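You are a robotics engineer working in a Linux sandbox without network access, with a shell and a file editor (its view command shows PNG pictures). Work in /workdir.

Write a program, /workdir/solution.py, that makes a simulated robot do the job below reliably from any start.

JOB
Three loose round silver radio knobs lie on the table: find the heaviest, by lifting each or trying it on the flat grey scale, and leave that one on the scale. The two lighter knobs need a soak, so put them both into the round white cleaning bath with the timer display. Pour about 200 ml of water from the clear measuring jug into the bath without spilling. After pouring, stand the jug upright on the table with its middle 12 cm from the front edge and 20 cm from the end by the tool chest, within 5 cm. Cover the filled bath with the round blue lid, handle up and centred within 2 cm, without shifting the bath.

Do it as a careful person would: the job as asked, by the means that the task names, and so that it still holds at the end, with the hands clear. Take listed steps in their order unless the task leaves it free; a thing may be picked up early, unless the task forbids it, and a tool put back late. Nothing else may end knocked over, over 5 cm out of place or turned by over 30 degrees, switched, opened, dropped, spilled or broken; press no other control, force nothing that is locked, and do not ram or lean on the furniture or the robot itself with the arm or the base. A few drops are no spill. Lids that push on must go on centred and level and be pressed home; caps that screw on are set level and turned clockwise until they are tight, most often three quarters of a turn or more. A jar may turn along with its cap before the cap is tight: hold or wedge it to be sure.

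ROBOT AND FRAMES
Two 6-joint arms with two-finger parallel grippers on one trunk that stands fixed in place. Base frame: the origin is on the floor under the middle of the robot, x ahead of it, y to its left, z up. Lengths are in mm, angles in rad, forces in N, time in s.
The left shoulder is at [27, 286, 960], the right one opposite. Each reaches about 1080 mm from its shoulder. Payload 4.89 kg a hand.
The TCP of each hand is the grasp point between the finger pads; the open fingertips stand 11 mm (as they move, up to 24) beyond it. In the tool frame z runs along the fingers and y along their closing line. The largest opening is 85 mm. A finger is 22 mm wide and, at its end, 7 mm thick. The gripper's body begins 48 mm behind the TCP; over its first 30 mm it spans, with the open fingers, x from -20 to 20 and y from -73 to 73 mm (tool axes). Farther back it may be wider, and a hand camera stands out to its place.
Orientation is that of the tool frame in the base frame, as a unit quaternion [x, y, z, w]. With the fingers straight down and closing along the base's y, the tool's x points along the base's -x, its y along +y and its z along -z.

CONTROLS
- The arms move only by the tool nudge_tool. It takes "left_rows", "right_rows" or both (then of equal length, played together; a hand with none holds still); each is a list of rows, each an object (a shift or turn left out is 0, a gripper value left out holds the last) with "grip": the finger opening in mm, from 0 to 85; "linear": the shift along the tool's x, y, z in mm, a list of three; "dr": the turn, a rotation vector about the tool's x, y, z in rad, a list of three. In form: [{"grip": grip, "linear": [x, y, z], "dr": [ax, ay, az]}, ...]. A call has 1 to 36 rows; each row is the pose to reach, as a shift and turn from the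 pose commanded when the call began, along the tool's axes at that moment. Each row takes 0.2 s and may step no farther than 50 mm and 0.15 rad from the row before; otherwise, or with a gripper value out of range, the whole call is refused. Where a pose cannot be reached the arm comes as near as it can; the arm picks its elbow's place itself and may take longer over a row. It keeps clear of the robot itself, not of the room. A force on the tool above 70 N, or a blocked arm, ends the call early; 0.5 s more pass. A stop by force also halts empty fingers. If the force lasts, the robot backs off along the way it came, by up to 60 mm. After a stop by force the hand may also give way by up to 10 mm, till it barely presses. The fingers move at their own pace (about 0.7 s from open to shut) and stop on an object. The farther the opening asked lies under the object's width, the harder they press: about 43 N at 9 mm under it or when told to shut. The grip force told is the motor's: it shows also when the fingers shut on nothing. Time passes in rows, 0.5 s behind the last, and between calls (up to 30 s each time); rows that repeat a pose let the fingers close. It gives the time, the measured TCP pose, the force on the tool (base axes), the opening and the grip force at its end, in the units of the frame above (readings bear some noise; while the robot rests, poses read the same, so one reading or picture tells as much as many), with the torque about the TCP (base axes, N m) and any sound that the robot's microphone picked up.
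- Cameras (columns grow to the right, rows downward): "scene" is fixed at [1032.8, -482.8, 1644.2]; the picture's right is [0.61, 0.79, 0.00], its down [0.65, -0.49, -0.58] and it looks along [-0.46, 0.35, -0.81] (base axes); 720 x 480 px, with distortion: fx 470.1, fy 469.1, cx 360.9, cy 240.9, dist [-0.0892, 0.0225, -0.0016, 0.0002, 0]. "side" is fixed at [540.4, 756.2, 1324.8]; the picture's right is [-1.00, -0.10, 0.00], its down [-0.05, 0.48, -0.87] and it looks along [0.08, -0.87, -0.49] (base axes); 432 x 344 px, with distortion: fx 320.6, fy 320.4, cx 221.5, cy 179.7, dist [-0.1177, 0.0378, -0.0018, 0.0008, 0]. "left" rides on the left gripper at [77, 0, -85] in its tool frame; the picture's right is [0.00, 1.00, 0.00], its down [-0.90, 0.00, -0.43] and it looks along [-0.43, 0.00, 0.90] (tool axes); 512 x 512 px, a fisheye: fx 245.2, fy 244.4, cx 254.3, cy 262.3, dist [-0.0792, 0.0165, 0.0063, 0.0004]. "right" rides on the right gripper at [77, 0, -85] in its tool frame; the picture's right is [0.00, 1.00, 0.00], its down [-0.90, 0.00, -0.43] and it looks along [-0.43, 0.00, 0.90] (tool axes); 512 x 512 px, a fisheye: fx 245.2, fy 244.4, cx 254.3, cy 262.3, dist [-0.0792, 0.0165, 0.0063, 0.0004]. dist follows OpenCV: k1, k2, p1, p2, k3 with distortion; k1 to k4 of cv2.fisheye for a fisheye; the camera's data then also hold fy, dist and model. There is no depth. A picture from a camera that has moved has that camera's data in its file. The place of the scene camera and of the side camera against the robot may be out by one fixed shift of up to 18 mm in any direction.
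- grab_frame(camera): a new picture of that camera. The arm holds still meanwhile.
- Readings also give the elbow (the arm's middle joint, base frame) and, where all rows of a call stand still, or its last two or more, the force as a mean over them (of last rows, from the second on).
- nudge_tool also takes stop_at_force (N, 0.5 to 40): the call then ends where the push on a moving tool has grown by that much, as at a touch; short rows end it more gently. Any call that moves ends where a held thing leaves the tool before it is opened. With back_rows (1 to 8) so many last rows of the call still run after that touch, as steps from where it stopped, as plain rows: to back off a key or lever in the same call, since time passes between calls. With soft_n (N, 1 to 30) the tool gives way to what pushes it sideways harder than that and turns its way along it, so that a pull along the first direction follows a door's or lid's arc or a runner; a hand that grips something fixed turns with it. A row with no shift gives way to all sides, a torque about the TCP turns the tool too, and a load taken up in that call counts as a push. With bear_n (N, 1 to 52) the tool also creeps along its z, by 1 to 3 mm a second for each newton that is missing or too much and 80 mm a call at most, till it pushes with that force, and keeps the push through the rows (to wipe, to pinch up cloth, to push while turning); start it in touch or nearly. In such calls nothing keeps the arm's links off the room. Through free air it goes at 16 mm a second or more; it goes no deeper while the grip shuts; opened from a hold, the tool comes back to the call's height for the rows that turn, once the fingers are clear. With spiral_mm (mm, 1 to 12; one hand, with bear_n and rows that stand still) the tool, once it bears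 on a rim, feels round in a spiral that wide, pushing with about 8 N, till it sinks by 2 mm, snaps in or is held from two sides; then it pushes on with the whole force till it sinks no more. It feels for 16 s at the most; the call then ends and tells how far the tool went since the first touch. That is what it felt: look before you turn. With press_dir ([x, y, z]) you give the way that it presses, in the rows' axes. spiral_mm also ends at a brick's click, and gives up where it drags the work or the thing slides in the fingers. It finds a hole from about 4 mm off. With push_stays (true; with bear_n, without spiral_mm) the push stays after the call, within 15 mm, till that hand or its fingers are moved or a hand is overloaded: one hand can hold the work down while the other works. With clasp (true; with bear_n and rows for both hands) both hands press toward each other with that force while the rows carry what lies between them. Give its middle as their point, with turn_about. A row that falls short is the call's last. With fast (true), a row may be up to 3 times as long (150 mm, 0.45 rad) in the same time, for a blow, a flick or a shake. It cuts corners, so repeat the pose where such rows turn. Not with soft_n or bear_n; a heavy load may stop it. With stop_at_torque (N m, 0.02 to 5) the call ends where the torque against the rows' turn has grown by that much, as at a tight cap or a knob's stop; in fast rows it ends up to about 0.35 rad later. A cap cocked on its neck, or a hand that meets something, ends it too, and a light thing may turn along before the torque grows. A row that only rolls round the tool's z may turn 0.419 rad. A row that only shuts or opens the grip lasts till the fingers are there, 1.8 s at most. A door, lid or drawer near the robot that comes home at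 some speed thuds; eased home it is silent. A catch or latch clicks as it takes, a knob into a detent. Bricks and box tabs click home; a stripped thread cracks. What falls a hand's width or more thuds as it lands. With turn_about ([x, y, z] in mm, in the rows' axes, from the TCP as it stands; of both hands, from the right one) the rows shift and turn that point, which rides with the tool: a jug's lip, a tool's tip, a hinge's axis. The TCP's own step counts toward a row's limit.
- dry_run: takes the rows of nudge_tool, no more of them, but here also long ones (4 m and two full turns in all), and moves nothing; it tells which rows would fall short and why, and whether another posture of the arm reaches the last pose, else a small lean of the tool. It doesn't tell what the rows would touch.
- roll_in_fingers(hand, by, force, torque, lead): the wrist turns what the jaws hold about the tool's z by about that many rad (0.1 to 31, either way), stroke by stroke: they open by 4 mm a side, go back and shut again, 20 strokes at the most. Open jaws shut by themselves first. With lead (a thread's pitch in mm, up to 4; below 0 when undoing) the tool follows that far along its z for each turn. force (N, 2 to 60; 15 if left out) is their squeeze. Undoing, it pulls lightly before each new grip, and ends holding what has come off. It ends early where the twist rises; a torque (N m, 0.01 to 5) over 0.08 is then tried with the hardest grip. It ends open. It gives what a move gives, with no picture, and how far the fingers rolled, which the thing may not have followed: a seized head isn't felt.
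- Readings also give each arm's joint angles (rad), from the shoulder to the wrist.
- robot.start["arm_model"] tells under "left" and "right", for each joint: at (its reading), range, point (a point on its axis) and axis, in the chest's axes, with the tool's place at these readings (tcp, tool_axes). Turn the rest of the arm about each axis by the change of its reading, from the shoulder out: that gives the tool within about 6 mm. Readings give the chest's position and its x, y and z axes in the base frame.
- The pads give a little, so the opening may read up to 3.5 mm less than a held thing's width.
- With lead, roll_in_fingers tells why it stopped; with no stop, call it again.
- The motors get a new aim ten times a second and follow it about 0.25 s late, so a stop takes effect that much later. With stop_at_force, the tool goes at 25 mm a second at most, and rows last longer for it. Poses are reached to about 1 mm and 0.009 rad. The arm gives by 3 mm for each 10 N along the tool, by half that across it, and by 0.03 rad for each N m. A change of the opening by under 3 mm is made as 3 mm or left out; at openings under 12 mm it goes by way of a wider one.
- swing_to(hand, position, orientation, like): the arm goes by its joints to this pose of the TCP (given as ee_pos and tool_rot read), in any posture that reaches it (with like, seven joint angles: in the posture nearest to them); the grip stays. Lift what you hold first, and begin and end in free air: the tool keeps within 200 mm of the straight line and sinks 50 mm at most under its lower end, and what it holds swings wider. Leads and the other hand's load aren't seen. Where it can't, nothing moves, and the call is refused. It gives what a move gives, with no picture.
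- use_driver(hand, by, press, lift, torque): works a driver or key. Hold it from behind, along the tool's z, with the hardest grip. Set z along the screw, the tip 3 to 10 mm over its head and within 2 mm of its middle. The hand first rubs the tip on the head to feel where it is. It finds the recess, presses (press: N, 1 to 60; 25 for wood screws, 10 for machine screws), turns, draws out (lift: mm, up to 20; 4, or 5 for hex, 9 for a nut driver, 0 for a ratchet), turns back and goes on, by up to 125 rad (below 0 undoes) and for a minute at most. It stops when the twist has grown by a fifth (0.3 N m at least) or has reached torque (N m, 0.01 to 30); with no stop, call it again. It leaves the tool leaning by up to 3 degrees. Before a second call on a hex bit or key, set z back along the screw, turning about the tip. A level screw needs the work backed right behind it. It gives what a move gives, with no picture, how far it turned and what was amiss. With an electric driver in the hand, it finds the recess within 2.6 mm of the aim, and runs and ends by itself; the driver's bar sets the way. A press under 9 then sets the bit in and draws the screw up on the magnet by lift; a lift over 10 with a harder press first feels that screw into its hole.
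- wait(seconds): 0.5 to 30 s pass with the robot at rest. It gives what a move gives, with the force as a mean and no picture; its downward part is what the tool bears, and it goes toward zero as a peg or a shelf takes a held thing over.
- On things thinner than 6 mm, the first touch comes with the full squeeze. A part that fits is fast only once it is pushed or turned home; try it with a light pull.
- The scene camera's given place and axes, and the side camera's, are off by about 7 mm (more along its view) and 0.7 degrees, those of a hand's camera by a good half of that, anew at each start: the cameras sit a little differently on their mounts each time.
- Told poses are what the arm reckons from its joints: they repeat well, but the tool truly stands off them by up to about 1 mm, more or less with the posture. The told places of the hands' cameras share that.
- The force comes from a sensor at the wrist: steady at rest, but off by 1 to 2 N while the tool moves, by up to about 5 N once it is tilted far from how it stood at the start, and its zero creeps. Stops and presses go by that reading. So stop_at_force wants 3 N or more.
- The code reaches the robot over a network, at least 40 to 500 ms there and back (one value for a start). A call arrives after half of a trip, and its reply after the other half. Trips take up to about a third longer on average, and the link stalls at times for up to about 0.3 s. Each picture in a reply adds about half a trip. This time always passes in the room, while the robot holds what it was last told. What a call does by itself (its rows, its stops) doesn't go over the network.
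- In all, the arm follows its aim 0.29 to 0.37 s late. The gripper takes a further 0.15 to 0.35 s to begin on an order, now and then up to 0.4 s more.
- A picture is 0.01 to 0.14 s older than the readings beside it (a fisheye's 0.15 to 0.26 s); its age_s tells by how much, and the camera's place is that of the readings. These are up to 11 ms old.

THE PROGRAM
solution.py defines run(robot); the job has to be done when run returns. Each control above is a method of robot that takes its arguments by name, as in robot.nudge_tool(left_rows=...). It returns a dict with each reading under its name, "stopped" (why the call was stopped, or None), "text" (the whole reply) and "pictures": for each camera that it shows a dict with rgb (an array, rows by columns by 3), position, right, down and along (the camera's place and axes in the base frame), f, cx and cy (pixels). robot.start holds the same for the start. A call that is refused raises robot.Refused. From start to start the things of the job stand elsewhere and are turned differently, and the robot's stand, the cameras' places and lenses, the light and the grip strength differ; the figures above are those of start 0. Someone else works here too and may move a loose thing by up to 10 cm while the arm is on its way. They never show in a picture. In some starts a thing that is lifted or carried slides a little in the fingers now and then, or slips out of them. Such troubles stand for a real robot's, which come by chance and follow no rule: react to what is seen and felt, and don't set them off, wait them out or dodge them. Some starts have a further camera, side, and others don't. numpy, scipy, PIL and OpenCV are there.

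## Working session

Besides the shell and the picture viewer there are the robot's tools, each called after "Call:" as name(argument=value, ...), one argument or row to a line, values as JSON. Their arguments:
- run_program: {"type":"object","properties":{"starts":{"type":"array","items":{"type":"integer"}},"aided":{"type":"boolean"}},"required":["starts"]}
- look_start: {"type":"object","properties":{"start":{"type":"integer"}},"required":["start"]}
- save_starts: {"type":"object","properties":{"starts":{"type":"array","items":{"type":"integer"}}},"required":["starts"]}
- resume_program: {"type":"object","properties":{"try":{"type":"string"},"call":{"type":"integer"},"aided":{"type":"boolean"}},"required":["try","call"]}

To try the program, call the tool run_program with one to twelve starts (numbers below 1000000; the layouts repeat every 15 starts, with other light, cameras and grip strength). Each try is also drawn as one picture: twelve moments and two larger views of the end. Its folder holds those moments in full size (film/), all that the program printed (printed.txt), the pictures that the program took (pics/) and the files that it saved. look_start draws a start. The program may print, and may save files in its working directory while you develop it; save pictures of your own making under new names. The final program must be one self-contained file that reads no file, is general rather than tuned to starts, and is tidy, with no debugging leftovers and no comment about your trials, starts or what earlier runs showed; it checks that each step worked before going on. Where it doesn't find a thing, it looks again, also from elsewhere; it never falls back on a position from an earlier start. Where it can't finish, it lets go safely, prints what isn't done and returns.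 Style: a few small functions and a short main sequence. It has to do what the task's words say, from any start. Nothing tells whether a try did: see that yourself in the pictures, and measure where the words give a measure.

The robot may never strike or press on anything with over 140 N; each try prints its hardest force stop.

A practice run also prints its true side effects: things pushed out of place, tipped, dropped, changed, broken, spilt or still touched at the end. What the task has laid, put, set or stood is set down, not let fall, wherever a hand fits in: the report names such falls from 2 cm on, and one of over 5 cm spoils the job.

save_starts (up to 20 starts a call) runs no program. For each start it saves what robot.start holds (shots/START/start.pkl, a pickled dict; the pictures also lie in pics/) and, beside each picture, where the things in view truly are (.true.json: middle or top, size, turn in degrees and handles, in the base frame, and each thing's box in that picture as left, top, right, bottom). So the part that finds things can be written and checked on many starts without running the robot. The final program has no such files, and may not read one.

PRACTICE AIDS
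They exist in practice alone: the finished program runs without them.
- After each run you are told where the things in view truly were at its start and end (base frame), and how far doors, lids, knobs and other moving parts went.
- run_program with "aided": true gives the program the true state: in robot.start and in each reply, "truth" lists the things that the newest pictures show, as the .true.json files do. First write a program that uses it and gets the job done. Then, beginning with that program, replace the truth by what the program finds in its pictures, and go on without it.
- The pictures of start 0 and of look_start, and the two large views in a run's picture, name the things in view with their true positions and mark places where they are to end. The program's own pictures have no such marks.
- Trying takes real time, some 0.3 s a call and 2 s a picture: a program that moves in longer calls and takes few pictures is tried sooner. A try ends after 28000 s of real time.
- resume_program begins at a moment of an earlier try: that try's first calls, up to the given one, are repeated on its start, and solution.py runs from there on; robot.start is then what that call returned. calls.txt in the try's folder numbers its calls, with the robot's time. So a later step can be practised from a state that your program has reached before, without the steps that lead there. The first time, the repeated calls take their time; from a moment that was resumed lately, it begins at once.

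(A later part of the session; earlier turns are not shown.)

Call:
run_program(
  starts=[100,101,102,103,104,105,106,107,108,109,110,111],
)

```text
start 100: the program ran to its end; ended at 514 s after 243 calls; force stops 0; side effects: none; picture: runs/027_start100/film.png
truly, at the start (base frame, mm): pulled tuning knob middle [641.0, 63.0, 749.0], turned -51.0 degrees; parts scale pan top [513.0, 220.0, 758.0], turned -90.0 degrees; pulled tone knob middle [711.0, -64.0, 749.0], turned 23.0 degrees; ultrasonic bath middle [854.0, -140.0, 800.0], turned -101.0 degrees; pulled tone knob middle [651.0, -97.0, 749.0], turned -90.0 degrees; water jug middle [416.0, -265.0, 812.0], turned 93.0 degrees; table end top [480.0, -180.0, 740.0], turned -90.0 degrees; bath lid middle [480.0, 20.0, 756.0], turned -90.0 degrees; parts scale middle [495.0, 220.0, 749.0], turned -90.0 degrees; sorting tray middle [678.0, 215.0, 750.0], turned -90.0 degrees; sponge middle [620.0, -270.0, 756.0]; parts scale tare button middle [409.0, 165.0, 759.0], slid to -0.0 (shut 0.0, open 2.0); tuner circuit board middle [780.0, 25.0, 749.0], turned -82.0 degrees
truly, at the end (base frame, mm): pulled tuning knob middle [511.0, 218.0, 767.0], turned -91.0 degrees; parts scale pan top [513.0, 220.0, 758.0], turned -90.0 degrees; pulled tone knob middle [882.0, -138.0, 804.0], turned 43.0 degrees; ultrasonic bath middle [854.0, -140.0, 800.0], turned -101.0 degrees; pulled tone knob middle [848.0, -148.0, 804.0], turned -70.0 degrees; water jug middle [504.0, -167.0, 812.0], turned -1.0 degrees; table end top [480.0, -180.0, 740.0], turned -90.0 degrees; bath lid middle [865.0, -142.0, 871.0], turned -90.0 degrees; sponge middle [620.0, -270.0, 756.0]; tuner circuit board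 middle [780.0, 25.0, 749.0], turned -82.0 degrees
truly, parts that move: parts scale tare button slides from 0 (shut) to 2 (open) mm: -0 at the start, -0 to -0 on the way, -0 at the end; bath start button slides from 0 (shut) to 2 (open) mm: -0 at the start, -0 to -0 on the way, -0 at the end; dial cord pulley turns from 0 (shut) to 360 (open) degrees: 0 at the start, 0 to 0 on the way, 0 at the end; dial cord pulley turns from 0 (shut) to 360 (open) degrees: 0 at the start, 0 to 0 on the way, 0 at the end; dial cord pulley turns from 0 (shut) to 360 (open) degrees: -0 at the start, -0 to -0 on the way, -0 at the end; dial cord pulley turns from 0 (shut) to 360 (open) degrees: -0 at the start, -0 to -0 on the way, -0 at the end; soldering station power button slides from 0 (shut) to 2 (open) mm: -0 at the start, -0 to -0 on the way, -0 at the end; soldering station heat knob turns from 0 (shut) to 270 (open) degrees: 0 at the start, 0 to 0 on the way, 0 at the end
The 29 mm knob weighs 14 g
The 29 mm knob weighs 14 g
The 41 mm knob weighs 30 g
200 ml poured

start 101: the program ran to its end; ended at 567 s after 269 calls; force stops 0; side effects: none; picture: runs/027_start101/film.png
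truly, at the start (base frame, mm): pulled tuning knob middle [565.0, 42.0, 749.0], turned 127.0 degrees; parts scale pan top [463.0, 220.0, 758.0], turned -90.0 degrees; pulled tone knob middle [703.0, -117.0, 749.0], turned -152.0 degrees; ultrasonic bath middle [803.0, -246.0, 800.0], turned -91.0 degrees; pulled tone knob middle [563.0, -169.0, 749.0], turned 102.0 degrees; water jug middle [410.0, -255.0, 812.0], turned -90.0 degrees; table end top [430.0, -180.0, 740.0], turned -90.0 degrees; bath lid middle [430.0, 20.0, 756.0], turned -90.0 degrees; sponge middle [570.0, -270.0, 756.0]; bath start button middle [710.0, -279.0, 774.0], slid to -0.0 (shut 0.0, open 2.0); parts scale tare button middle [359.0, 165.0, 759.0], slid to -0.0 (shut 0.0, open 2.0); parts scale middle [445.0, 220.0, 749.0], turned -90.0 degrees; sorting tray middle [628.0, 215.0, 750.0], turned -90.0 degrees
truly, at the end (base frame, mm): pulled tuning knob middle [459.0, 218.0, 767.0], turned 127.0 degrees; parts scale pan top [463.0, 220.0, 758.0], turned -90.0 degrees; pulled tone knob middle [832.0, -243.0, 804.0], turned -118.0 degrees; ultrasonic bath middle [803.0, -246.0, 800.0], turned -91.0 degrees; pulled tone knob middle [798.0, -251.0, 804.0], turned 135.0 degrees; water jug middle [462.0, -175.0, 812.0], turned -2.0 degrees; table end top [430.0, -180.0, 740.0], turned -90.0 degrees; bath lid middle [815.0, -247.0, 871.0], turned -90.0 degrees; sponge middle [570.0, -270.0, 756.0]; bath start button middle [710.0, -279.0, 774.0], slid to -0.0 (shut 0.0, open 2.0); dial cord pulley middle [597.0, 465.0, 756.0], turned to 0.0 degrees (shut 0.0, open 360.0); three pulley bracket middle [605.0, 462.0, 753.0], turned -90.0 degrees; tuner circuit board middle [730.0, 25.0, 749.0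], turned -82.0 degrees
truly, parts that move: bath start button slides from 0 (shut) to 2 (open) mm: -0 at the start, -0 to -0 on the way, -0 at the end; parts scale tare button slides from 0 (shut) to 2 (open) mm: -0 at the start, -0 to -0 on the way, -0 at the end; dial cord pulley turns from 0 (shut) to 360 (open) degrees: 0 at the start, 0 to 0 on the way, 0 at the end; soldering station power button slides from 0 (shut) to 2 (open) mm: -0 at the start, -0 to -0 on the way, -0 at the end; soldering station heat knob turns from 0 (shut) to 270 (open) degrees: 0 at the start, 0 to 0 on the way, 0 at the end; dial cord pulley turns from 0 (shut) to 360 (open) degrees: 0 at the start, 0 to 0 on the way, 0 at the end; dial cord pulley turns from 0 (shut) to 360 (open) degrees: -0 at the start, -0 to -0 on the way, -0 at the end; dial cord pulley turns from 0 (shut) to 360 (open) degrees: -0 at the start, -0 to -0 on the way, -0 at the end
The 29 mm knob weighs 14 g
The 29 mm knob weighs 14 g
The 41 mm knob weighs 30 g
pour: the jug has slid 24 mm in the fingers; trying again
205 ml poured

start 102: the program ran to its end; ended at 566 s after 255 calls; force stops 0; side effects: none; picture: runs/027_start102/film.png
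truly, at the start (base frame, mm): pulled tuning knob middle [629.0, 19.0, 749.0], turned -168.0 degrees; parts scale pan top [463.0, 220.0, 758.0], turned -90.0 degrees; pulled tone knob middle [625.0, -80.0, 749.0], turned -78.0 degrees; ultrasonic bath middle [813.0, -162.0, 800.0], turned -23.0 degrees; pulled tone knob middle [608.0, -145.0, 749.0], turned -66.0 degrees; water jug middle [393.0, -218.0, 812.0], turned 74.0 degrees; table end top [430.0, -180.0, 740.0], turned -90.0 degrees; bath lid middle [430.0, 20.0, 756.0], turned -90.0 degrees; sponge middle [570.0, -270.0, 756.0]; parts scale middle [445.0, 220.0, 749.0], turned -90.0 degrees; sorting tray middle [628.0, 215.0, 750.0], turned -90.0 degrees
truly, at the end (base frame, mm): pulled tuning knob middle [462.0, 220.0, 767.0], turned -169.0 degrees; parts scale pan top [463.0, 220.0, 758.0], turned -90.0 degrees; pulled tone knob middle [834.0, -146.0, 804.0], turned -59.0 degrees; ultrasonic bath middle [812.0, -165.0, 800.0], turned -25.0 degrees; pulled tone knob middle [801.0, -158.0, 804.0], turned -46.0 degrees; water jug middle [456.0, -165.0, 812.0], turned 1.0 degrees; table end top [430.0, -180.0, 740.0], turned -90.0 degrees; bath lid middle [817.0, -154.0, 871.0], turned -88.0 degrees; sponge middle [570.0, -270.0, 756.0]; dial cord pulley middle [597.0, 465.0, 756.0], turned to 0.0 degrees (shut 0.0, open 360.0); bath start button middle [806.0, -264.0, 774.0], slid to -0.0 (shut 0.0, open 2.0); tuner circuit board middle [730.0, 25.0, 749.0], turned -82.0 degrees; three pulley bracket middle [605.0, 462.0, 753.0], turned -90.0 degrees; dial cord pulley middle [606.0, 467.0, 747.0], turned to -0.0 degrees (shut 0.0, open 360.0); dial cord pulley middle [607.0, 483.0, 744.0], turned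 to -0.0 degrees (shut 0.0, open 360.0)
truly, parts that move: dial cord pulley turns from 0 (shut) to 360 (open) degrees: 0 at the start, 0 to 0 on the way, 0 at the end; dial cord pulley turns from 0 (shut) to 360 (open) degrees: -0 at the start, -0 to -0 on the way, -0 at the end; dial cord pulley turns from 0 (shut) to 360 (open) degrees: -0 at the start, -0 to -0 on the way, -0 at the end; bath start button slides from 0 (shut) to 2 (open) mm: -0 at the start, -0 to -0 on the way, -0 at the end; parts scale tare button slides from 0 (shut) to 2 (open) mm: -0 at the start, -0 to -0 on the way, -0 at the end; dial cord pulley turns from 0 (shut) to 360 (open) degrees: 0 at the start, 0 to 0 on the way, 0 at the end; soldering station heat knob turns from 0 (shut) to 270 (open) degrees: 0 at the start, 0 to 0 on the way, 0 at the end; soldering station power button slides from 0 (shut) to 2 (open) mm: -0 at the start, -0 to -0 on the way, -0 at the end
weigh_knob: the fingers shut to 0 mm; trying again
The 29 mm knob weighs 14 g
The 29 mm knob weighs 14 g
The 41 mm knob weighs 30 g
200 ml poured

start 103: the program ran to its end; ended at 486 s after 255 calls; force stops 0; side effects: none; picture: runs/027_start103/film.png
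truly, at the start (base frame, mm): pulled tuning knob middle [672.0, 49.0, 749.0], turned 52.0 degrees; parts scale pan top [513.0, 220.0, 758.0], turned -90.0 degrees; pulled tone knob middle [692.0, -66.0, 749.0], turned 122.0 degrees; ultrasonic bath middle [800.0, -224.0, 800.0], turned -71.0 degrees; pulled tone knob middle [565.0, -112.0, 749.0], turned -61.0 degrees; water jug middle [450.0, -254.0, 812.0], turned -12.0 degrees; table end top [480.0, -180.0, 740.0], turned -90.0 degrees; bath lid middle [480.0, 20.0, 756.0], turned -90.0 degrees; sponge middle [620.0, -270.0, 756.0]; bath start button middle [723.0, -287.0, 774.0], slid to -0.0 (shut 0.0, open 2.0)
truly, at the end (base frame, mm): pulled tuning knob middle [511.0, 220.0, 767.0], turned 42.0 degrees; parts scale pan top [513.0, 220.0, 758.0], turned -90.0 degrees; pulled tone knob middle [827.0, -215.0, 804.0], turned 135.0 degrees; ultrasonic bath middle [800.0, -224.0, 800.0], turned -71.0 degrees; pulled tone knob middle [794.0, -224.0, 804.0], turned -48.0 degrees; water jug middle [506.0, -169.0, 812.0], turned -2.0 degrees; table end top [480.0, -180.0, 740.0], turned -90.0 degrees; bath lid middle [810.0, -220.0, 871.0], turned -90.0 degrees; sponge middle [620.0, -270.0, 756.0]; bath start button middle [723.0, -287.0, 774.0], slid to -0.0 (shut 0.0, open 2.0); tuner circuit board middle [780.0, 25.0, 749.0], turned -82.0 degrees
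truly, parts that move: bath start button slides from 0 (shut) to 2 (open) mm: -0 at the start, -0 to -0 on the way, -0 at the end; parts scale tare button slides from 0 (shut) to 2 (open) mm: -0 at the start, -0 to -0 on the way, -0 at the end; dial cord pulley turns from 0 (shut) to 360 (open) degrees: 0 at the start, 0 to 0 on the way, 0 at the end; soldering station heat knob turns from 0 (shut) to 270 (open) degrees: 0 at the start, 0 to 0 on the way, 0 at the end; soldering station power button slides from 0 (shut) to 2 (open) mm: -0 at the start, -0 to -0 on the way, -0 at the end; dial cord pulley turns from 0 (shut) to 360 (open) degrees: 0 at the start, 0 to 0 on the way, 0 at the end; dial cord pulley turns from 0 (shut) to 360 (open) degrees: -0 at the start, -0 to -0 on the way, -0 at the end; dial cord pulley turns from 0 (shut) to 360 (open) degrees: -0 at the start, -0 to -0 on the way, -0 at the end
weigh_knob: the held thing slipped out; trying again
The 29 mm knob weighs 14 g
The 29 mm knob weighs 14 g
The 41 mm knob weighs 30 g
207 ml poured

start 104: the program ran to its end; ended at 559 s after 263 calls; force stops 0; side effects: none; picture: runs/027_start104/film.png
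truly, at the start (base frame, mm): pulled tuning knob middle [677.0, 5.0, 749.0], turned -156.0 degrees; parts scale pan top [513.0, 170.0, 758.0], turned -90.0 degrees; pulled tone knob middle [688.0, -173.0, 749.0], turned -80.0 degrees; ultrasonic bath middle [854.0, -230.0, 800.0], turned -168.0 degrees; pulled tone knob middle [571.0, -223.0, 749.0], turned 34.0 degrees; water jug middle [460.0, -305.0, 812.0], turned -90.0 degrees; table end top [480.0, -230.0, 740.0], turned -90.0 degrees; bath lid middle [480.0, -30.0, 756.0], turned -90.0 degrees; parts scale tare button middle [409.0, 115.0, 759.0], slid to -0.0 (shut 0.0, open 2.0); parts scale middle [495.0, 170.0, 749.0], turned -90.0 degrees; sponge middle [620.0, -320.0, 756.0]
truly, at the end (base frame, mm): pulled tuning knob middle [511.0, 168.0, 767.0], turned -153.0 degrees; parts scale pan top [513.0, 170.0, 758.0], turned -90.0 degrees; pulled tone knob middle [875.0, -239.0, 804.0], turned -68.0 degrees; ultrasonic bath middle [854.0, -230.0, 800.0], turned -168.0 degrees; pulled tone knob middle [841.0, -247.0, 804.0], turned 147.0 degrees; water jug middle [505.0, -220.0, 812.0], turned -2.0 degrees; table end top [480.0, -230.0, 740.0], turned -90.0 degrees; bath lid middle [856.0, -241.0, 871.0], turned -90.0 degrees; sponge middle [620.0, -320.0, 756.0]; bath start button middle [800.0, -147.0, 774.0], slid to -0.0 (shut 0.0, open 2.0); tuner circuit board middle [780.0, -25.0, 749.0], turned -82.0 degrees
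truly, parts that move: parts scale tare button slides from 0 (shut) to 2 (open) mm: -0 at the start, -0 to -0 on the way, -0 at the end; bath start button slides from 0 (shut) to 2 (open) mm: -0 at the start, -0 to -0 on the way, -0 at the end; dial cord pulley turns from 0 (shut) to 360 (open) degrees: 0 at the start, 0 to 0 on the way, 0 at the end; dial cord pulley turns from 0 (shut) to 360 (open) degrees: -0 at the start, -0 to -0 on the way, -0 at the end; dial cord pulley turns from 0 (shut) to 360 (open) degrees: -0 at the start, -0 to -0 on the way, -0 at the end; dial cord pulley turns from 0 (shut) to 360 (open) degrees: 0 at the start, 0 to 0 on the way, 0 at the end; soldering station power button slides from 0 (shut) to 2 (open) mm: -0 at the start, -0 to -0 on the way, -0 at the end; soldering station heat knob turns from 0 (shut) to 270 (open) degrees: 0 at the start, 0 to 0 on the way, 0 at the end
The 29 mm knob weighs 14 g
The 29 mm knob weighs 14 g
weigh_knob: the fingers shut to 0 mm; trying again
The 41 mm knob weighs 30 g
200 ml poured

start 105: the program ran to its end; ended at 674 s after 291 calls; force stops 0; side effects: none; picture: runs/027_start105/film.png
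truly, at the start (base frame, mm): pulled tuning knob middle [671.0, 38.0, 749.0], turned -180.0 degrees; parts scale pan top [513.0, 220.0, 758.0], turned -90.0 degrees; pulled tone knob middle [620.0, -46.0, 749.0], turned 174.0 degrees; ultrasonic bath middle [892.0, -140.0, 800.0], turned -180.0 degrees; pulled tone knob middle [603.0, -150.0, 749.0], turned 22.0 degrees; water jug middle [469.0, -279.0, 812.0], turned -87.0 degrees; table end top [480.0, -180.0, 740.0], turned -90.0 degrees; bath lid middle [478.0, 31.0, 756.0], turned -94.0 degrees; parts scale tare button middle [409.0, 165.0, 759.0], slid to -0.0 (shut 0.0, open 2.0); parts scale middle [495.0, 220.0, 749.0], turned -90.0 degrees; sponge middle [620.0, -270.0, 756.0]
truly, at the end (base frame, mm): pulled tuning knob middle [510.0, 220.0, 767.0], turned -180.0 degrees; parts scale pan top [513.0, 220.0, 758.0], turned -90.0 degrees; pulled tone knob middle [910.0, -147.0, 804.0], turned -171.0 degrees; ultrasonic bath middle [892.0, -140.0, 800.0], turned -180.0 degrees; pulled tone knob middle [875.0, -158.0, 804.0], turned 40.0 degrees; water jug middle [505.0, -170.0, 812.0], turned -1.0 degrees; table end top [480.0, -180.0, 740.0], turned -90.0 degrees; bath lid middle [891.0, -152.0, 871.0], turned -94.0 degrees; sponge middle [620.0, -270.0, 756.0]; tuner circuit board middle [780.0, 25.0, 749.0], turned -82.0 degrees; bath start button middle [857.0, -48.0, 774.0], slid to -0.0 (shut 0.0, open 2.0)
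truly, parts that move: parts scale tare button slides from 0 (shut) to 2 (open) mm: -0 at the start, -0 to -0 on the way, -0 at the end; bath start button slides from 0 (shut) to 2 (open) mm: -0 at the start, -0 to -0 on the way, -0 at the end; dial cord pulley turns from 0 (shut) to 360 (open) degrees: 0 at the start, 0 to 0 on the way, 0 at the end; soldering station power button slides from 0 (shut) to 2 (open) mm: -0 at the start, -0 to -0 on the way, -0 at the end; soldering station heat knob turns from 0 (shut) to 270 (open) degrees: 0 at the start, 0 to 0 on the way, 0 at the end; dial cord pulley turns from 0 (shut) to 360 (open) degrees: 0 at the start, 0 to 0 on the way, 0 at the end; dial cord pulley turns from 0 (shut) to 360 (open) degrees: -0 at the start, -0 to -0 on the way, -0 at the end; dial cord pulley turns from 0 (shut) to 360 (open) degrees: -0 at the start, -0 to -0 on the way, -0 at the end
The 29 mm knob weighs 14 g
weigh_knob: the fingers shut to 0 mm; trying again
The 29 mm knob weighs 14 g
The 41 mm knob weighs 30 g
185 ml poured
194 ml poured

start 106: the program ran to its end; ended at 686 s after 271 calls; force stops 0; side effects: none; picture: runs/027_start106/film.png
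truly, at the start (base frame, mm): pulled tuning knob middle [696.0, 16.0, 749.0], turned 162.0 degrees; parts scale pan top [513.0, 220.0, 758.0], turned -90.0 degrees; pulled tone knob middle [791.0, -67.0, 749.0], turned -44.0 degrees; ultrasonic bath middle [930.0, -186.0, 800.0], turned -90.0 degrees; pulled tone knob middle [604.0, -135.0, 749.0], turned -53.0 degrees; water jug middle [439.0, -226.0, 812.0], turned 14.0 degrees; table end top [480.0, -180.0, 740.0], turned -90.0 degrees; bath lid middle [500.0, 28.0, 756.0], turned 3.0 degrees; parts scale middle [495.0, 220.0, 749.0], turned -90.0 degrees; parts scale tare button middle [409.0, 165.0, 759.0], slid to -0.0 (shut 0.0, open 2.0); sorting tray middle [678.0, 215.0, 750.0], turned -90.0 degrees; sponge middle [620.0, -270.0, 756.0]; tuner circuit board middle [780.0, 25.0, 749.0], turned -82.0 degrees
truly, at the end (base frame, mm): pulled tuning knob middle [511.0, 219.0, 767.0], turned 162.0 degrees; parts scale pan top [513.0, 220.0, 758.0], turned -90.0 degrees; pulled tone knob middle [962.0, -182.0, 804.0], turned 12.0 degrees; ultrasonic bath middle [930.0, -186.0, 800.0], turned -90.0 degrees; pulled tone knob middle [927.0, -192.0, 804.0], turned -30.0 degrees; water jug middle [506.0, -167.0, 812.0], turned 2.0 degrees; table end top [480.0, -180.0, 740.0], turned -90.0 degrees; bath lid middle [942.0, -186.0, 871.0], turned 3.0 degrees; sponge middle [620.0, -270.0, 756.0]; bath start button middle [837.0, -221.0, 774.0], slid to -0.0 (shut 0.0, open 2.0); tuner circuit board middle [780.0, 25.0, 749.0], turned -82.0 degrees
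truly, parts that move: parts scale tare button slides from 0 (shut) to 2 (open) mm: -0 at the start, -0 to -0 on the way, -0 at the end; bath start button slides from 0 (shut) to 2 (open) mm: -0 at the start, -0 to -0 on the way, -0 at the end; soldering station heat knob turns from 0 (shut) to 270 (open) degrees: 0 at the start, 0 to 0 on the way, 0 at the end; dial cord pulley turns from 0 (shut) to 360 (open) degrees: 0 at the start, 0 to 0 on the way, 0 at the end; dial cord pulley turns from 0 (shut) to 360 (open) degrees: 0 at the start, 0 to 0 on the way, 0 at the end; dial cord pulley turns from 0 (shut) to 360 (open) degrees: -0 at the start, -0 to -0 on the way, -0 at the end; soldering station power button slides from 0 (shut) to 2 (open) mm: -0 at the start, -0 to -0 on the way, -0 at the end; dial cord pulley turns from 0 (shut) to 360 (open) degrees: -0 at the start, -0 to -0 on the way, -0 at the end
The 29 mm knob weighs 14 g
The 29 mm knob weighs 14 g
The 41 mm knob weighs 30 g
pour: the jug has slid 54 mm in the fingers; trying again
195 ml poured

start 107: the program ran to its end; ended at 780 s after 285 calls; force stops 0; side effects: none; picture: runs/027_start107/film.png
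truly, at the start (base frame, mm): pulled tuning knob middle [676.0, 116.0, 749.0], turned 69.0 degrees; parts scale pan top [513.0, 270.0, 758.0], turned -90.0 degrees; pulled tone knob middle [653.0, 12.0, 749.0], turned 116.0 degrees; ultrasonic bath middle [902.0, -97.0, 800.0], turned -101.0 degrees; pulled tone knob middle [613.0, -104.0, 749.0], turned 142.0 degrees; water jug middle [477.0, -188.0, 812.0], turned 106.0 degrees; table end top [480.0, -130.0, 740.0], turned -90.0 degrees; bath lid middle [480.0, 70.0, 756.0], turned -90.0 degrees; sorting tray middle [678.0, 265.0, 750.0], turned -90.0 degrees; parts scale middle [495.0, 270.0, 749.0], turned -90.0 degrees; sponge middle [620.0, -220.0, 756.0]; parts scale tare button middle [409.0, 215.0, 759.0], slid to -0.0 (shut 0.0, open 2.0)
truly, at the end (base frame, mm): pulled tuning knob middle [513.0, 271.0, 767.0], turned 139.0 degrees; parts scale pan top [513.0, 270.0, 758.0], turned -90.0 degrees; pulled tone knob middle [934.0, -92.0, 804.0], turned 132.0 degrees; ultrasonic bath middle [900.0, -95.0, 800.0], turned -107.0 degrees; pulled tone knob middle [898.0, -101.0, 804.0], turned -156.0 degrees; water jug middle [506.0, -117.0, 812.0], turned 0.0 degrees; table end top [480.0, -130.0, 740.0], turned -90.0 degrees; bath lid middle [911.0, -97.0, 871.0], turned -89.0 degrees; sponge middle [620.0, -220.0, 756.0]; bath start button middle [801.0, -102.0, 774.0], slid to -0.0 (shut 0.0, open 2.0); tuner circuit board middle [780.0, 75.0, 749.0], turned -82.0 degrees; dial cord pulley middle [647.0, 515.0, 756.0], turned to 0.0 degrees (shut 0.0, open 360.0)
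truly, parts that move: parts scale tare button slides from 0 (shut) to 2 (open) mm: -0 at the start, -0 to -0 on the way, -0 at the end; dial cord pulley turns from 0 (shut) to 360 (open) degrees: 0 at the start, 0 to 0 on the way, 0 at the end; bath start button slides from 0 (shut) to 2 (open) mm: -0 at the start, -0 to -0 on the way, -0 at the end; dial cord pulley turns from 0 (shut) to 360 (open) degrees: 0 at the start, 0 to 0 on the way, 0 at the end; dial cord pulley turns from 0 (shut) to 360 (open) degrees: -0 at the start, -0 to -0 on the way, -0 at the end; soldering station power button slides from 0 (shut) to 2 (open) mm: -0 at the start, -0 to -0 on the way, -0 at the end; soldering station heat knob turns from 0 (shut) to 270 (open) degrees: 0 at the start, 0 to 0 on the way, 0 at the end; dial cord pulley turns from 0 (shut) to 360 (open) degrees: -0 at the start, -0 to -0 on the way, -0 at the end
The 29 mm knob weighs 14 g
The 29 mm knob weighs 14 g
The 41 mm knob weighs 30 g
173 ml poured
205 ml poured

start 108: the program ran to its end; ended at 532 s after 244 calls; force stops 0; side effects: none; picture: runs/027_start108/film.png
truly, at the start (base frame, mm): pulled tuning knob middle [648.0, -7.0, 749.0], turned 59.0 degrees; parts scale pan top [463.0, 170.0, 758.0], turned -90.0 degrees; pulled tone knob middle [612.0, -84.0, 749.0], turned -65.0 degrees; ultrasonic bath middle [791.0, -331.0, 800.0], turned -20.0 degrees; pulled tone knob middle [579.0, -224.0, 749.0], turned 38.0 degrees; water jug middle [364.0, -272.0, 812.0], turned -88.0 degrees; table end top [430.0, -230.0, 740.0], turned -90.0 degrees; bath lid middle [447.0, -18.0, 756.0], turned -82.0 degrees; sponge middle [570.0, -320.0, 756.0]; parts scale tare button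 middle [359.0, 115.0, 759.0], slid to -0.0 (shut 0.0, open 2.0); parts scale middle [445.0, 170.0, 749.0], turned -90.0 degrees
truly, at the end (base frame, mm): pulled tuning knob middle [460.0, 169.0, 767.0], turned 59.0 degrees; parts scale pan top [463.0, 170.0, 758.0], turned -90.0 degrees; pulled tone knob middle [813.0, -318.0, 804.0], turned -56.0 degrees; ultrasonic bath middle [791.0, -331.0, 800.0], turned -20.0 degrees; pulled tone knob middle [778.0, -323.0, 804.0], turned 47.0 degrees; water jug middle [457.0, -219.0, 812.0], turned -1.0 degrees; table end top [430.0, -230.0, 740.0], turned -90.0 degrees; bath lid middle [796.0, -321.0, 871.0], turned -82.0 degrees; sponge middle [570.0, -320.0, 756.0]; dial cord pulley middle [597.0, 415.0, 756.0], turned to 0.0 degrees (shut 0.0, open 360.0); tuner circuit board middle [730.0, -25.0, 749.0], turned -82.0 degrees
truly, parts that move: parts scale tare button slides from 0 (shut) to 2 (open) mm: -0 at the start, -0 to -0 on the way, -0 at the end; dial cord pulley turns from 0 (shut) to 360 (open) degrees: 0 at the start, 0 to 0 on the way, 0 at the end; soldering station heat knob turns from 0 (shut) to 270 (open) degrees: 0 at the start, 0 to 0 on the way, 0 at the end; dial cord pulley turns from 0 (shut) to 360 (open) degrees: 0 at the start, 0 to 0 on the way, 0 at the end; dial cord pulley turns from 0 (shut) to 360 (open) degrees: -0 at the start, -0 to -0 on the way, -0 at the end; soldering station power button slides from 0 (shut) to 2 (open) mm: -0 at the start, -0 to -0 on the way, -0 at the end; dial cord pulley turns from 0 (shut) to 360 (open) degrees: -0 at the start, -0 to -0 on the way, -0 at the end
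The 29 mm knob weighs 14 g
The 29 mm knob weighs 14 g
The 41 mm knob weighs 30 g
194 ml poured

start 109: the program ran to its end; ended at 506 s after 248 calls; force stops 0; side effects: none; picture: runs/027_start109/film.png
truly, at the start (base frame, mm): pulled tuning knob middle [688.0, 53.0, 749.0], turned 173.0 degrees; parts scale pan top [513.0, 220.0, 758.0], turned -90.0 degrees; pulled tone knob middle [691.0, -34.0, 749.0], turned 31.0 degrees; ultrasonic bath middle [872.0, -196.0, 800.0], turned -7.0 degrees; pulled tone knob middle [655.0, -105.0, 749.0], turned -14.0 degrees; water jug middle [444.0, -270.0, 812.0], turned 86.0 degrees; table end top [480.0, -180.0, 740.0], turned -90.0 degrees; bath lid middle [523.0, 22.0, 756.0], turned -94.0 degrees; sponge middle [620.0, -270.0, 756.0]; parts scale middle [495.0, 220.0, 749.0], turned -90.0 degrees; sorting tray middle [678.0, 215.0, 750.0], turned -90.0 degrees; parts scale tare button middle [409.0, 165.0, 759.0], slid to -0.0 (shut 0.0, open 2.0); dial cord pulley middle [647.0, 465.0, 756.0], turned to 0.0 degrees (shut 0.0, open 360.0)
truly, at the end (base frame, mm): pulled tuning knob middle [511.0, 220.0, 767.0], turned 173.0 degrees; parts scale pan top [513.0, 220.0, 758.0], turned -90.0 degrees; pulled tone knob middle [889.0, -179.0, 804.0], turned 45.0 degrees; ultrasonic bath middle [871.0, -196.0, 800.0], turned -7.0 degrees; pulled tone knob middle [856.0, -189.0, 804.0], turned 3.0 degrees; water jug middle [506.0, -165.0, 812.0], turned 3.0 degrees; table end top [480.0, -180.0, 740.0], turned -90.0 degrees; bath lid middle [872.0, -185.0, 871.0], turned -92.0 degrees; sponge middle [620.0, -270.0, 756.0]; tuner circuit board middle [780.0, 25.0, 749.0], turned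 -82.0 degrees
truly, parts that move: parts scale tare button slides from 0 (shut) to 2 (open) mm: -0 at the start, -0 to -0 on the way, -0 at the end; dial cord pulley turns from 0 (shut) to 360 (open) degrees: 0 at the start, 0 to 0 on the way, 0 at the end; bath start button slides from 0 (shut) to 2 (open) mm: -0 at the start, -0 to -0 on the way, -0 at the end; soldering station heat knob turns from 0 (shut) to 270 (open) degrees: 0 at the start, 0 to 0 on the way, 0 at the end; dial cord pulley turns from 0 (shut) to 360 (open) degrees: 0 at the start, 0 to 0 on the way, 0 at the end; dial cord pulley turns from 0 (shut) to 360 (open) degrees: -0 at the start, -0 to -0 on the way, -0 at the end; soldering station power button slides from 0 (shut) to 2 (open) mm: -0 at the start, -0 to -0 on the way, -0 at the end; dial cord pulley turns from 0 (shut) to 360 (open) degrees: -0 at the start, -0 to -0 on the way, -0 at the end
The 29 mm knob weighs 14 g
The 29 mm knob weighs 14 g
The 41 mm knob weighs 30 g
201 ml poured

start 110: the program ran to its end; ended at 568 s after 245 calls; force stops 0; side effects: none; picture: runs/027_start110/film.png
truly, at the start (base frame, mm): pulled tuning knob middle [565.0, -50.0, 749.0], turned 148.0 degrees; parts scale pan top [463.0, 170.0, 758.0], turned -90.0 degrees; pulled tone knob middle [637.0, -169.0, 749.0], turned -155.0 degrees; ultrasonic bath middle [784.0, -308.0, 800.0], turned -153.0 degrees; pulled tone knob middle [523.0, -201.0, 749.0], turned -50.0 degrees; water jug middle [414.0, -340.0, 812.0], turned -169.0 degrees; table end top [430.0, -230.0, 740.0], turned -90.0 degrees; bath lid middle [430.0, -30.0, 756.0], turned -90.0 degrees; parts scale tare button middle [359.0, 115.0, 759.0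], slid to -0.0 (shut 0.0, open 2.0); parts scale middle [445.0, 170.0, 749.0], turned -90.0 degrees; sponge middle [570.0, -320.0, 756.0]
truly, at the end (base frame, mm): pulled tuning knob middle [461.0, 169.0, 767.0], turned 148.0 degrees; parts scale pan top [463.0, 170.0, 758.0], turned -90.0 degrees; pulled tone knob middle [807.0, -316.0, 804.0], turned -145.0 degrees; ultrasonic bath middle [784.0, -306.0, 800.0], turned -152.0 degrees; pulled tone knob middle [773.0, -321.0, 804.0], turned -21.0 degrees; water jug middle [455.0, -217.0, 812.0], turned 0.0 degrees; table end top [430.0, -230.0, 740.0], turned -90.0 degrees; bath lid middle [790.0, -316.0, 871.0], turned -87.0 degrees; sponge middle [570.0, -320.0, 756.0]; bath start button middle [710.0, -241.0, 774.0], slid to -0.0 (shut 0.0, open 2.0); dial cord pulley middle [597.0, 415.0, 756.0], turned to 0.0 degrees (shut 0.0, open 360.0); tuner circuit board middle [730.0, -25.0, 749.0], turned -82.0 degrees
truly, parts that move: parts scale tare button slides from 0 (shut) to 2 (open) mm: -0 at the start, -0 to -0 on the way, -0 at the end; dial cord pulley turns from 0 (shut) to 360 (open) degrees: 0 at the start, 0 to 0 on the way, 0 at the end; bath start button slides from 0 (shut) to 2 (open) mm: -0 at the start, -0 to -0 on the way, -0 at the end; dial cord pulley turns from 0 (shut) to 360 (open) degrees: 0 at the start, 0 to 0 on the way, 0 at the end; dial cord pulley turns from 0 (shut) to 360 (open) degrees: -0 at the start, -0 to -0 on the way, -0 at the end; dial cord pulley turns from 0 (shut) to 360 (open) degrees: -0 at the start, -0 to -0 on the way, -0 at the end; soldering station power button slides from 0 (shut) to 2 (open) mm: -0 at the start, -0 to -0 on the way, -0 at the end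; soldering station heat knob turns from 0 (shut) to 270 (open) degrees: 0 at the start, 0 to 0 on the way, 0 at the end
The 29 mm knob weighs 14 g
The 29 mm knob weighs 14 g
The 41 mm knob weighs 30 g
190 ml poured

start 111: the program ran to its end; ended at 536 s after 257 calls; force stops 0; side effects: none; picture: runs/027_start111/film.png
truly, at the start (base frame, mm): pulled tuning knob middle [639.0, 4.0, 749.0], turned 130.0 degrees; parts scale pan top [463.0, 170.0, 758.0], turned -90.0 degrees; pulled tone knob middle [585.0, -83.0, 749.0], turned -29.0 degrees; ultrasonic bath middle [764.0, -313.0, 800.0], turned -36.0 degrees; pulled tone knob middle [505.0, -145.0, 749.0], turned -5.0 degrees; water jug middle [410.0, -305.0, 812.0], turned -90.0 degrees; table end top [430.0, -230.0, 740.0], turned -90.0 degrees; bath lid middle [430.0, -30.0, 756.0], turned -90.0 degrees; sorting tray middle [628.0, 165.0, 750.0], turned -90.0 degrees; parts scale middle [445.0, 170.0, 749.0], turned -90.0 degrees; parts scale tare button middle [359.0, 115.0, 759.0], slid to -0.0 (shut 0.0, open 2.0); tuner circuit board middle [730.0, -25.0, 749.0], turned -82.0 degrees
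truly, at the end (base frame, mm): pulled tuning knob middle [460.0, 170.0, 767.0], turned 131.0 degrees; parts scale pan top [463.0, 170.0, 758.0], turned -90.0 degrees; pulled tone knob middle [791.0, -299.0, 804.0], turned 35.0 degrees; ultrasonic bath middle [764.0, -312.0, 800.0], turned -38.0 degrees; pulled tone knob middle [755.0, -304.0, 804.0], turned 15.0 degrees; water jug middle [456.0, -219.0, 812.0], turned -1.0 degrees; table end top [430.0, -230.0, 740.0], turned -90.0 degrees; bath lid middle [771.0, -303.0, 871.0], turned -93.0 degrees; sponge middle [570.0, -320.0, 756.0]; bath start button middle [734.0, -407.0, 774.0], slid to -0.0 (shut 0.0, open 2.0); dial cord pulley middle [597.0, 415.0, 756.0], turned to 0.0 degrees (shut 0.0, open 360.0); tuner circuit board middle [730.0, -25.0, 749.0], turned -82.0 degrees
truly, parts that move: parts scale tare button slides from 0 (shut) to 2 (open) mm: -0 at the start, -0 to -0 on the way, -0 at the end; dial cord pulley turns from 0 (shut) to 360 (open) degrees: 0 at the start, 0 to 0 on the way, 0 at the end; bath start button slides from 0 (shut) to 2 (open) mm: -0 at the start, -0 to -0 on the way, -0 at the end; soldering station power button slides from 0 (shut) to 2 (open) mm: -0 at the start, -0 to -0 on the way, -0 at the end; soldering station heat knob turns from 0 (shut) to 270 (open) degrees: 0 at the start, 0 to 0 on the way, 0 at the end; dial cord pulley turns from 0 (shut) to 360 (open) degrees: 0 at the start, 0 to 0 on the way, 0 at the end; dial cord pulley turns from 0 (shut) to 360 (open) degrees: -0 at the start, -0 to -0 on the way, -0 at the end; dial cord pulley turns from 0 (shut) to 360 (open) degrees: -0 at the start, -0 to -0 on the way, -0 at the end
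The 29 mm knob weighs 14 g
The 29 mm knob weighs 14 g
The 41 mm knob weighs 30 g
soak_knob: the held thing slipped out; trying again
190 ml poured
```

```bash
cd /workdir; for s in 100 101 102 103 104 105 106 107 108 109 110 111; do echo "== $s"; sed -n '/done stand_the_jug/,/done cover/p' runs/027_start$s/log.txt | cut -c1-220; done
```

```text
== 100
[445 v57] done stand_the_jug
[451 v58] bath [ 865.8 -142.3] 68.1 0.99
[456 v59] lid [479.6  19.6] 739.6 0.88 0.63
[475 v59] lid held [479.   19.6 782.8] tilt 0.11 w 25.7 gf 29.8 f [0.4, 0.5, 0.4] tq [-0.08, 0.05, -0.02] []
[489 v59] lid down [ 865.8 -141.7  898.2] tilt 0.11 w 45.2 gf 0.1 f [0.6, 0.3, 0.0] tq [-0.05, 0.04, -0.03] []
[500 v60] lid [ 865.1 -141.7] 855.9 0.95 0.44
[500 v60] done cover_the_bath
== 101
[508 v66] done stand_the_jug
[512 v67] bath [ 815.6 -247.1] 68.2 1.0
[516 v68] lid [430.9  19. ] 740.1 0.83 0.66
[533 v68] lid held [431.   19.  783.3] tilt 0.26 w 26.0 gf 30.5 f [0.5, -0.3, -0.4] tq [0.02, 0.07, 0.02] []
[547 v68] lid down [ 815.6 -247.1  898.5] tilt 0.26 w 45.2 gf 0.0 f [-0.5, -1.7, 0.4] tq [0.22, -0.05, 0.01] []
[552 v69] lid [ 815.3 -247.6] 855.6 0.85 0.46
[552 v69] done cover_the_bath
== 102
[496 v59] done stand_the_jug
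[500 v60] bath [ 819.1 -150.3] 68.2 1.0
[505 v61] lid [431.8  21.3] 740.0 0.97 0.65
[524 v61] lid held [431.2  21.5 784.1] tilt 0.16 w 25.5 gf 42.9 f [-0.5, 0.2, 1.0] tq [-0.05, -0.11, 0.04] []
[536 v61] STOP stopped in row 9 (right hand): the force on the tool changed by as much as was asked; the  [819.2, -149.6, 903.8] [-1.2, -0.3, 1.7]
[536 v61] lid touch [ 819.2 -149.6  903.8] tilt 0.32 w 25.5 gf 42.9 f [-1.2, -0.3, 1.7] tq [0.04, -0.16, 0.02] []
[545 v61] STOP stopped in row 3 (right hand): it sank and bears again, or is held from two sides; the com [818.7, -154.0, 899.0] [-0.3, 0.0, 0.1]
[546 v61] lid down [ 818.8 -153.9  899. ] tilt 0.92 w 44.9 gf 0.1 f [-0.6, 0.0, 0.3] tq [0.0, -0.11, -0.01] []
[551 v62] lid [ 818.3 -152.9] 855.4 0.98 0.5
[551 v62] done cover_the_bath
== 103
[432 v59] done stand_the_jug
[435 v60] bath [ 812.3 -219.7] 68.1 1.0
[439 v61] lid [481.6  20.8] 740.7 0.91 0.67
[455 v61] lid held [481.7  21.3 783.8] tilt 0.41 w 25.6 gf 26.7 f [-0.1, 0.1, 1.4] tq [-0.01, -0.04, 0.0] []
[468 v61] lid down [ 811.9 -219.6  897.8] tilt 0.41 w 45.2 gf 0.0 f [-0.5, 0.1, 0.8] tq [-0.01, -0.06, 0.01] []
[473 v62] lid [ 811.3 -219. ] 855.8 0.98 0.47
[473 v62] done cover_the_bath
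== 104
[489 v63] done stand_the_jug
[494 v64] bath [ 857.4 -242.9] 68.2 1.0
[500 v65] lid [481.3 -30.7] 740.3 0.9 0.66
[516 v65] lid held [481.1 -30.4 783.6] tilt 0.11 w 25.5 gf 41.2 f [0.3, 0.1, 1.2] tq [0.03, 0.0, -0.02] []
[527 v65] STOP stopped in row 10 (right hand): the force on the tool changed by as much as was asked; the [857.8, -242.9, 901.7] [-0.8, 0.0, 1.0]
[527 v65] lid touch [ 857.8 -242.9  901.7] tilt 0.41 w 25.5 gf 41.4 f [-0.8, 0.0, 1.0] tq [0.03, -0.13, -0.01] []
[536 v65] STOP stopped in row 3 (right hand): it sank and bears again, or is held from two sides; the com [856.7, -240.9, 898.6] [0.3, 0.3, 2.4]
[538 v65] lid down [ 856.6 -241.1  898.6] tilt 0.32 w 45.2 gf 0.1 f [-0.4, 0.1, 0.6] tq [-0.03, -0.08, -0.01] []
[545 v66] lid [ 856.9 -242.1] 855.7 0.93 0.51
[545 v66] done cover_the_bath
== 105
[604 v68] done stand_the_jug
[610 v69] bath [ 893.  -152.8] 68.1 1.0
[616 v70] lid [479.6  30.4] 740.3 0.91 0.65
[635 v70] lid held [480.   30.1 782.5] tilt 0.26 w 25.0 gf 29.6 f [0.1, -0.5, 1.3] tq [0.07, 0.02, 0.02] []
[649 v70] lid down [ 893.1 -152.7  898. ] tilt 0.16 w 44.8 gf 0.0 f [-0.9, -0.3, 1.2] tq [0.05, -0.13, 0.02] []
[658 v71] lid [ 892.1 -152.6] 855.9 0.91 0.48
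[658 v71] done cover_the_bath
== 106
[612 v67] done stand_the_jug
[618 v68] bath [ 942.9 -186.9] 68.1 1.0
[624 v69] lid [501.3  26.9] 740.4 0.92 0.65
[644 v69] lid held [501.6  27.2 783.3] tilt 8.54 w 25.3 gf 44.0 f [1.4, -0.3, 1.3] tq [0.07, 0.21, 0.03] []
[660 v69] lid down [ 943.1 -186.7  898.4] tilt 8.54 w 44.8 gf 0.1 f [1.5, -0.4, 1.1] tq [0.05, 0.24, 0.02] []
[669 v70] lid [ 942.6 -186.6] 855.4 0.96 0.43
[669 v70] done cover_the_bath
== 107
[687 v69] done stand_the_jug
[694 v70] bath [914.  -98.1] 68.1 1.0
[700 v71] lid [480.4  70.8] 740.3 0.92 0.67
[718 v71] lid held [480.1  70.7 783.1] tilt 8.29 w 25.2 gf 32.6 f [-0.7, 0.3, 0.3] tq [-0.02, -0.09, 0.01] []
[732 v71] STOP stopped in row 10 (right hand): the force on the tool changed by as much as was asked; the [913.8, -97.8, 902.2] [-0.4, 0.1, 0.4]
[732 v71] lid touch [913.8 -97.8 902.2] tilt 8.42 w 25.2 gf 33.1 f [-0.4, 0.1, 0.4] tq [0.0, -0.06, 0.01] []
[751 v71] lid down [911.1 -96.9 897.6] tilt 7.83 w 44.9 gf 0.0 f [-0.4, -0.3, -0.1] tq [0.05, -0.06, 0.01] []
[761 v72] lid [910.7 -95.4] 855.5 0.95 0.54
[761 v72] done cover_the_bath
== 108
[469 v58] done stand_the_jug
[473 v59] bath [ 797.1 -320.8] 68.0 1.0
[478 v60] lid [448.6 -18. ] 740.1 0.91 0.67
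[495 v60] lid held [448.8 -17.8 782.8] tilt 0.23 w 25.7 gf 25.3 f [0.9, 0.4, 0.9] tq [-0.03, 0.13, 0.01] []
[510 v60] lid down [ 797.3 -320.8  898. ] tilt 0.26 w 45.2 gf 0.0 f [1.2, 0.2, 0.3] tq [-0.03, 0.18, 0.01] []
[515 v61] lid [ 797.4 -321.1] 855.5 0.81 0.43
[515 v61] done cover_the_bath
== 109
[429 v59] done stand_the_jug
[434 v60] bath [ 875.1 -183.7] 68.1 1.0
[439 v61] lid [525.3  21.9] 740.2 0.93 0.67
[458 v61] lid held [525.1  21.5 783.1] tilt 0.0 w 25.3 gf 39.7 f [0.0, 0.4, 0.6] tq [-0.03, 0.02, 0.03] []
[470 v61] STOP stopped in row 10 (right hand): the force on the tool changed by as much as was asked; the [875.1, -183.8, 902.2] [-0.7, 0.3, 0.4]
[470 v61] lid touch [ 875.1 -183.8  902.2] tilt 0.41 w 25.3 gf 39.4 f [-0.7, 0.3, 0.4] tq [-0.01, -0.08, 0.0] []
[478 v61] STOP stopped in row 3 (right hand): it sank and bears again, or is held from two sides; the com [871.8, -185.4, 898.1] [-0.2, 0.6, -0.2]
[479 v61] lid down [ 872.  -185.4  898. ] tilt 0.36 w 44.8 gf 0.1 f [-0.1, 0.7, -0.1] tq [-0.06, -0.02, 0.0] []
[490 v62] lid [ 873.4 -184.3] 855.5 0.95 0.49
[490 v62] done cover_the_bath
== 110
[494 v57] done stand_the_jug
[499 v58] bath [ 789.5 -320.2] 68.1 1.0
[504 v59] lid [431.4 -31.6] 739.4 0.9 0.64
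[522 v59] lid held [431.4 -31.2 781.9] tilt 0.26 w 25.5 gf 34.7 f [-0.3, 0.5, 0.6] tq [-0.05, -0.05, -0.01] []
[535 v59] STOP stopped in row 10 (right hand): the force on the tool changed by as much as was asked; the [789.4, -319.9, 901.1] [0.2, 0.6, -0.2]
[535 v59] lid touch [ 789.4 -319.9  901.1] tilt 0.77 w 25.5 gf 34.7 f [0.2, 0.6, -0.2] tq [-0.13, 0.04, -0.01] []
[545 v59] STOP stopped in row 3 (right hand): it sank and bears again, or is held from two sides; the com [791.1, -315.8, 896.9] [-0.6, 1.4, 1.0]
[547 v59] lid down [ 791.1 -316.2  896.9] tilt 0.49 w 45.2 gf 0.0 f [0.1, 1.0, 0.0] tq [-0.14, 0.01, -0.01] []
[552 v60] lid [ 790.1 -317.5] 855.2 0.84 0.46
[552 v60] done cover_the_bath
== 111
[460 v59] done stand_the_jug
[464 v60] bath [ 772.4 -302.2] 68.1 1.0
[468 v61] lid [431.4 -29.6] 740.0 0.88 0.66
[485 v61] lid held [431.9 -29.4 782.6] tilt 0.36 w 25.6 gf 29.5 f [-0.3, -0.3, 0.7] tq [0.05, -0.04, -0.01] []
[498 v61] lid touch [ 773.3 -302.1  900.2] tilt 0.81 w 25.6 gf 29.7 f [-2.0, -0.4, 3.7] tq [0.36, -0.13, 0.06] []
[516 v61] lid down [ 772.7 -302.8  896.7] tilt 1.06 w 45.1 gf 0.2 f [-0.4, -0.5, -0.5] tq [0.06, -0.07, -0.01] []
[521 v62] lid [ 772.3 -301.8] 855.6 0.8 0.45
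[521 v62] done cover_the_bath
```

```bash
cd /workdir; for s in 107; do echo "== $s"; grep -n -E "bath|watch|final|PRINT|STOP|SOUND" runs/027_start$s/log.txt | cut -c1-200; done
```

```text
== 107
6:[45 v9] suggest bath (150, 450) []
7:[53 v10] suggest bath (370, 500) []
8:[61 v11] suggest bath (330, 330) []
9:[65 v12] suggest bath (130, 130) [[102.0, 119.0]]
10:[74 v14] suggest bath (480, 200) [[538.0, 224.0]]
11:[77 v15] bath [913.9 -98. ] 68.1 1.0
28:[170 v33] PRINT The 29 mm knob weighs 14 g
31:[259 v37] PRINT The 29 mm knob weighs 14 g
33:[304 v38] STOP stopped in row 9 (right hand): the force on the tool changed by as much as was asked; the  [613.5, -102.1, 769.7] [-0.6, 0.0, 0.6]
35:[360 v41] PRINT The 41 mm knob weighs 30 g
40:[402 v44] bath [915.2 -97.5] 68.2 0.54
43:[453 v47] bath [915.2 -97.8] 68.2 0.54
49:[492 v51] bath [914.1 -98. ] 68.1 1.0
54:[525 v57] watch 0 [ 438.3 -167.8  992.3] tilt 2.87 w 3.6 gf 29.6 f [-1.2, 0.8, -5.8] tq [0.07, 0.06, -0.01] []
56:[533 v58] watch 8 [ 832.1 -133.3 1010. ] tilt 2.94 w 3.2 gf 29.3 f [-1.2, 0.5, -5.3] tq [-0.07, -0.46, 0.03] []
57:[533 v58] bath [914.6 -98.5] 68.0 0.92
58:[554 v58] final 64.0 keep 222 [996.7 -43.9 986.1] tilt 61.02 w 3.2 gf 28.9 f [0.4, 2.1, -4.9] tq [0.04, 0.05, -0.25] []
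59:[577 v58] STOP stopped in row 7 (right hand): the force on the tool changed by as much as was asked; the  [534.5, -85.5, 857.7] [-1.1, 0.5, -1.9]
62:[587 v59] PRINT 173 ml poured
63:[593 v60] bath [913.9 -97.9] 68.1 1.0
68:[625 v66] watch 2 [535.6 -80.7 991.9] tilt 3.08 w 3.6 gf 29.1 f [-0.8, 0.3, -3.9] tq [0.09, -0.27, 0.02] []
70:[630 v67] watch 4 [ 831.  -134.5 1009.5] tilt 3.66 w 3.6 gf 29.8 f [-1.1, 0.8, -3.7] tq [-0.08, -0.33, 0.02] []
71:[630 v67] bath [914.8 -98.3] 67.9 0.95
72:[652 v67] final 64.0 keep 222 [1000.   -42.5  984.3] tilt 61.03 w 3.6 gf 29.8 f [0.0, 2.4, -5.3] tq [0.03, -0.1, -0.29] []
73:[676 v67] STOP stopped in row 10 (right hand): the force on the tool changed by as much as was asked; the [535.1, -85.4, 847.2] [-1.5, 0.7, -2.0]
76:[685 v68] PRINT 205 ml poured
80:[694 v70] bath [914.  -98.1] 68.1 1.0
83:[732 v71] STOP stopped in row 10 (right hand): the force on the tool changed by as much as was asked; the [913.8, -97.8, 902.2] [-0.4, 0.1, 0.4]
87:[761 v72] done cover_the_bath
```

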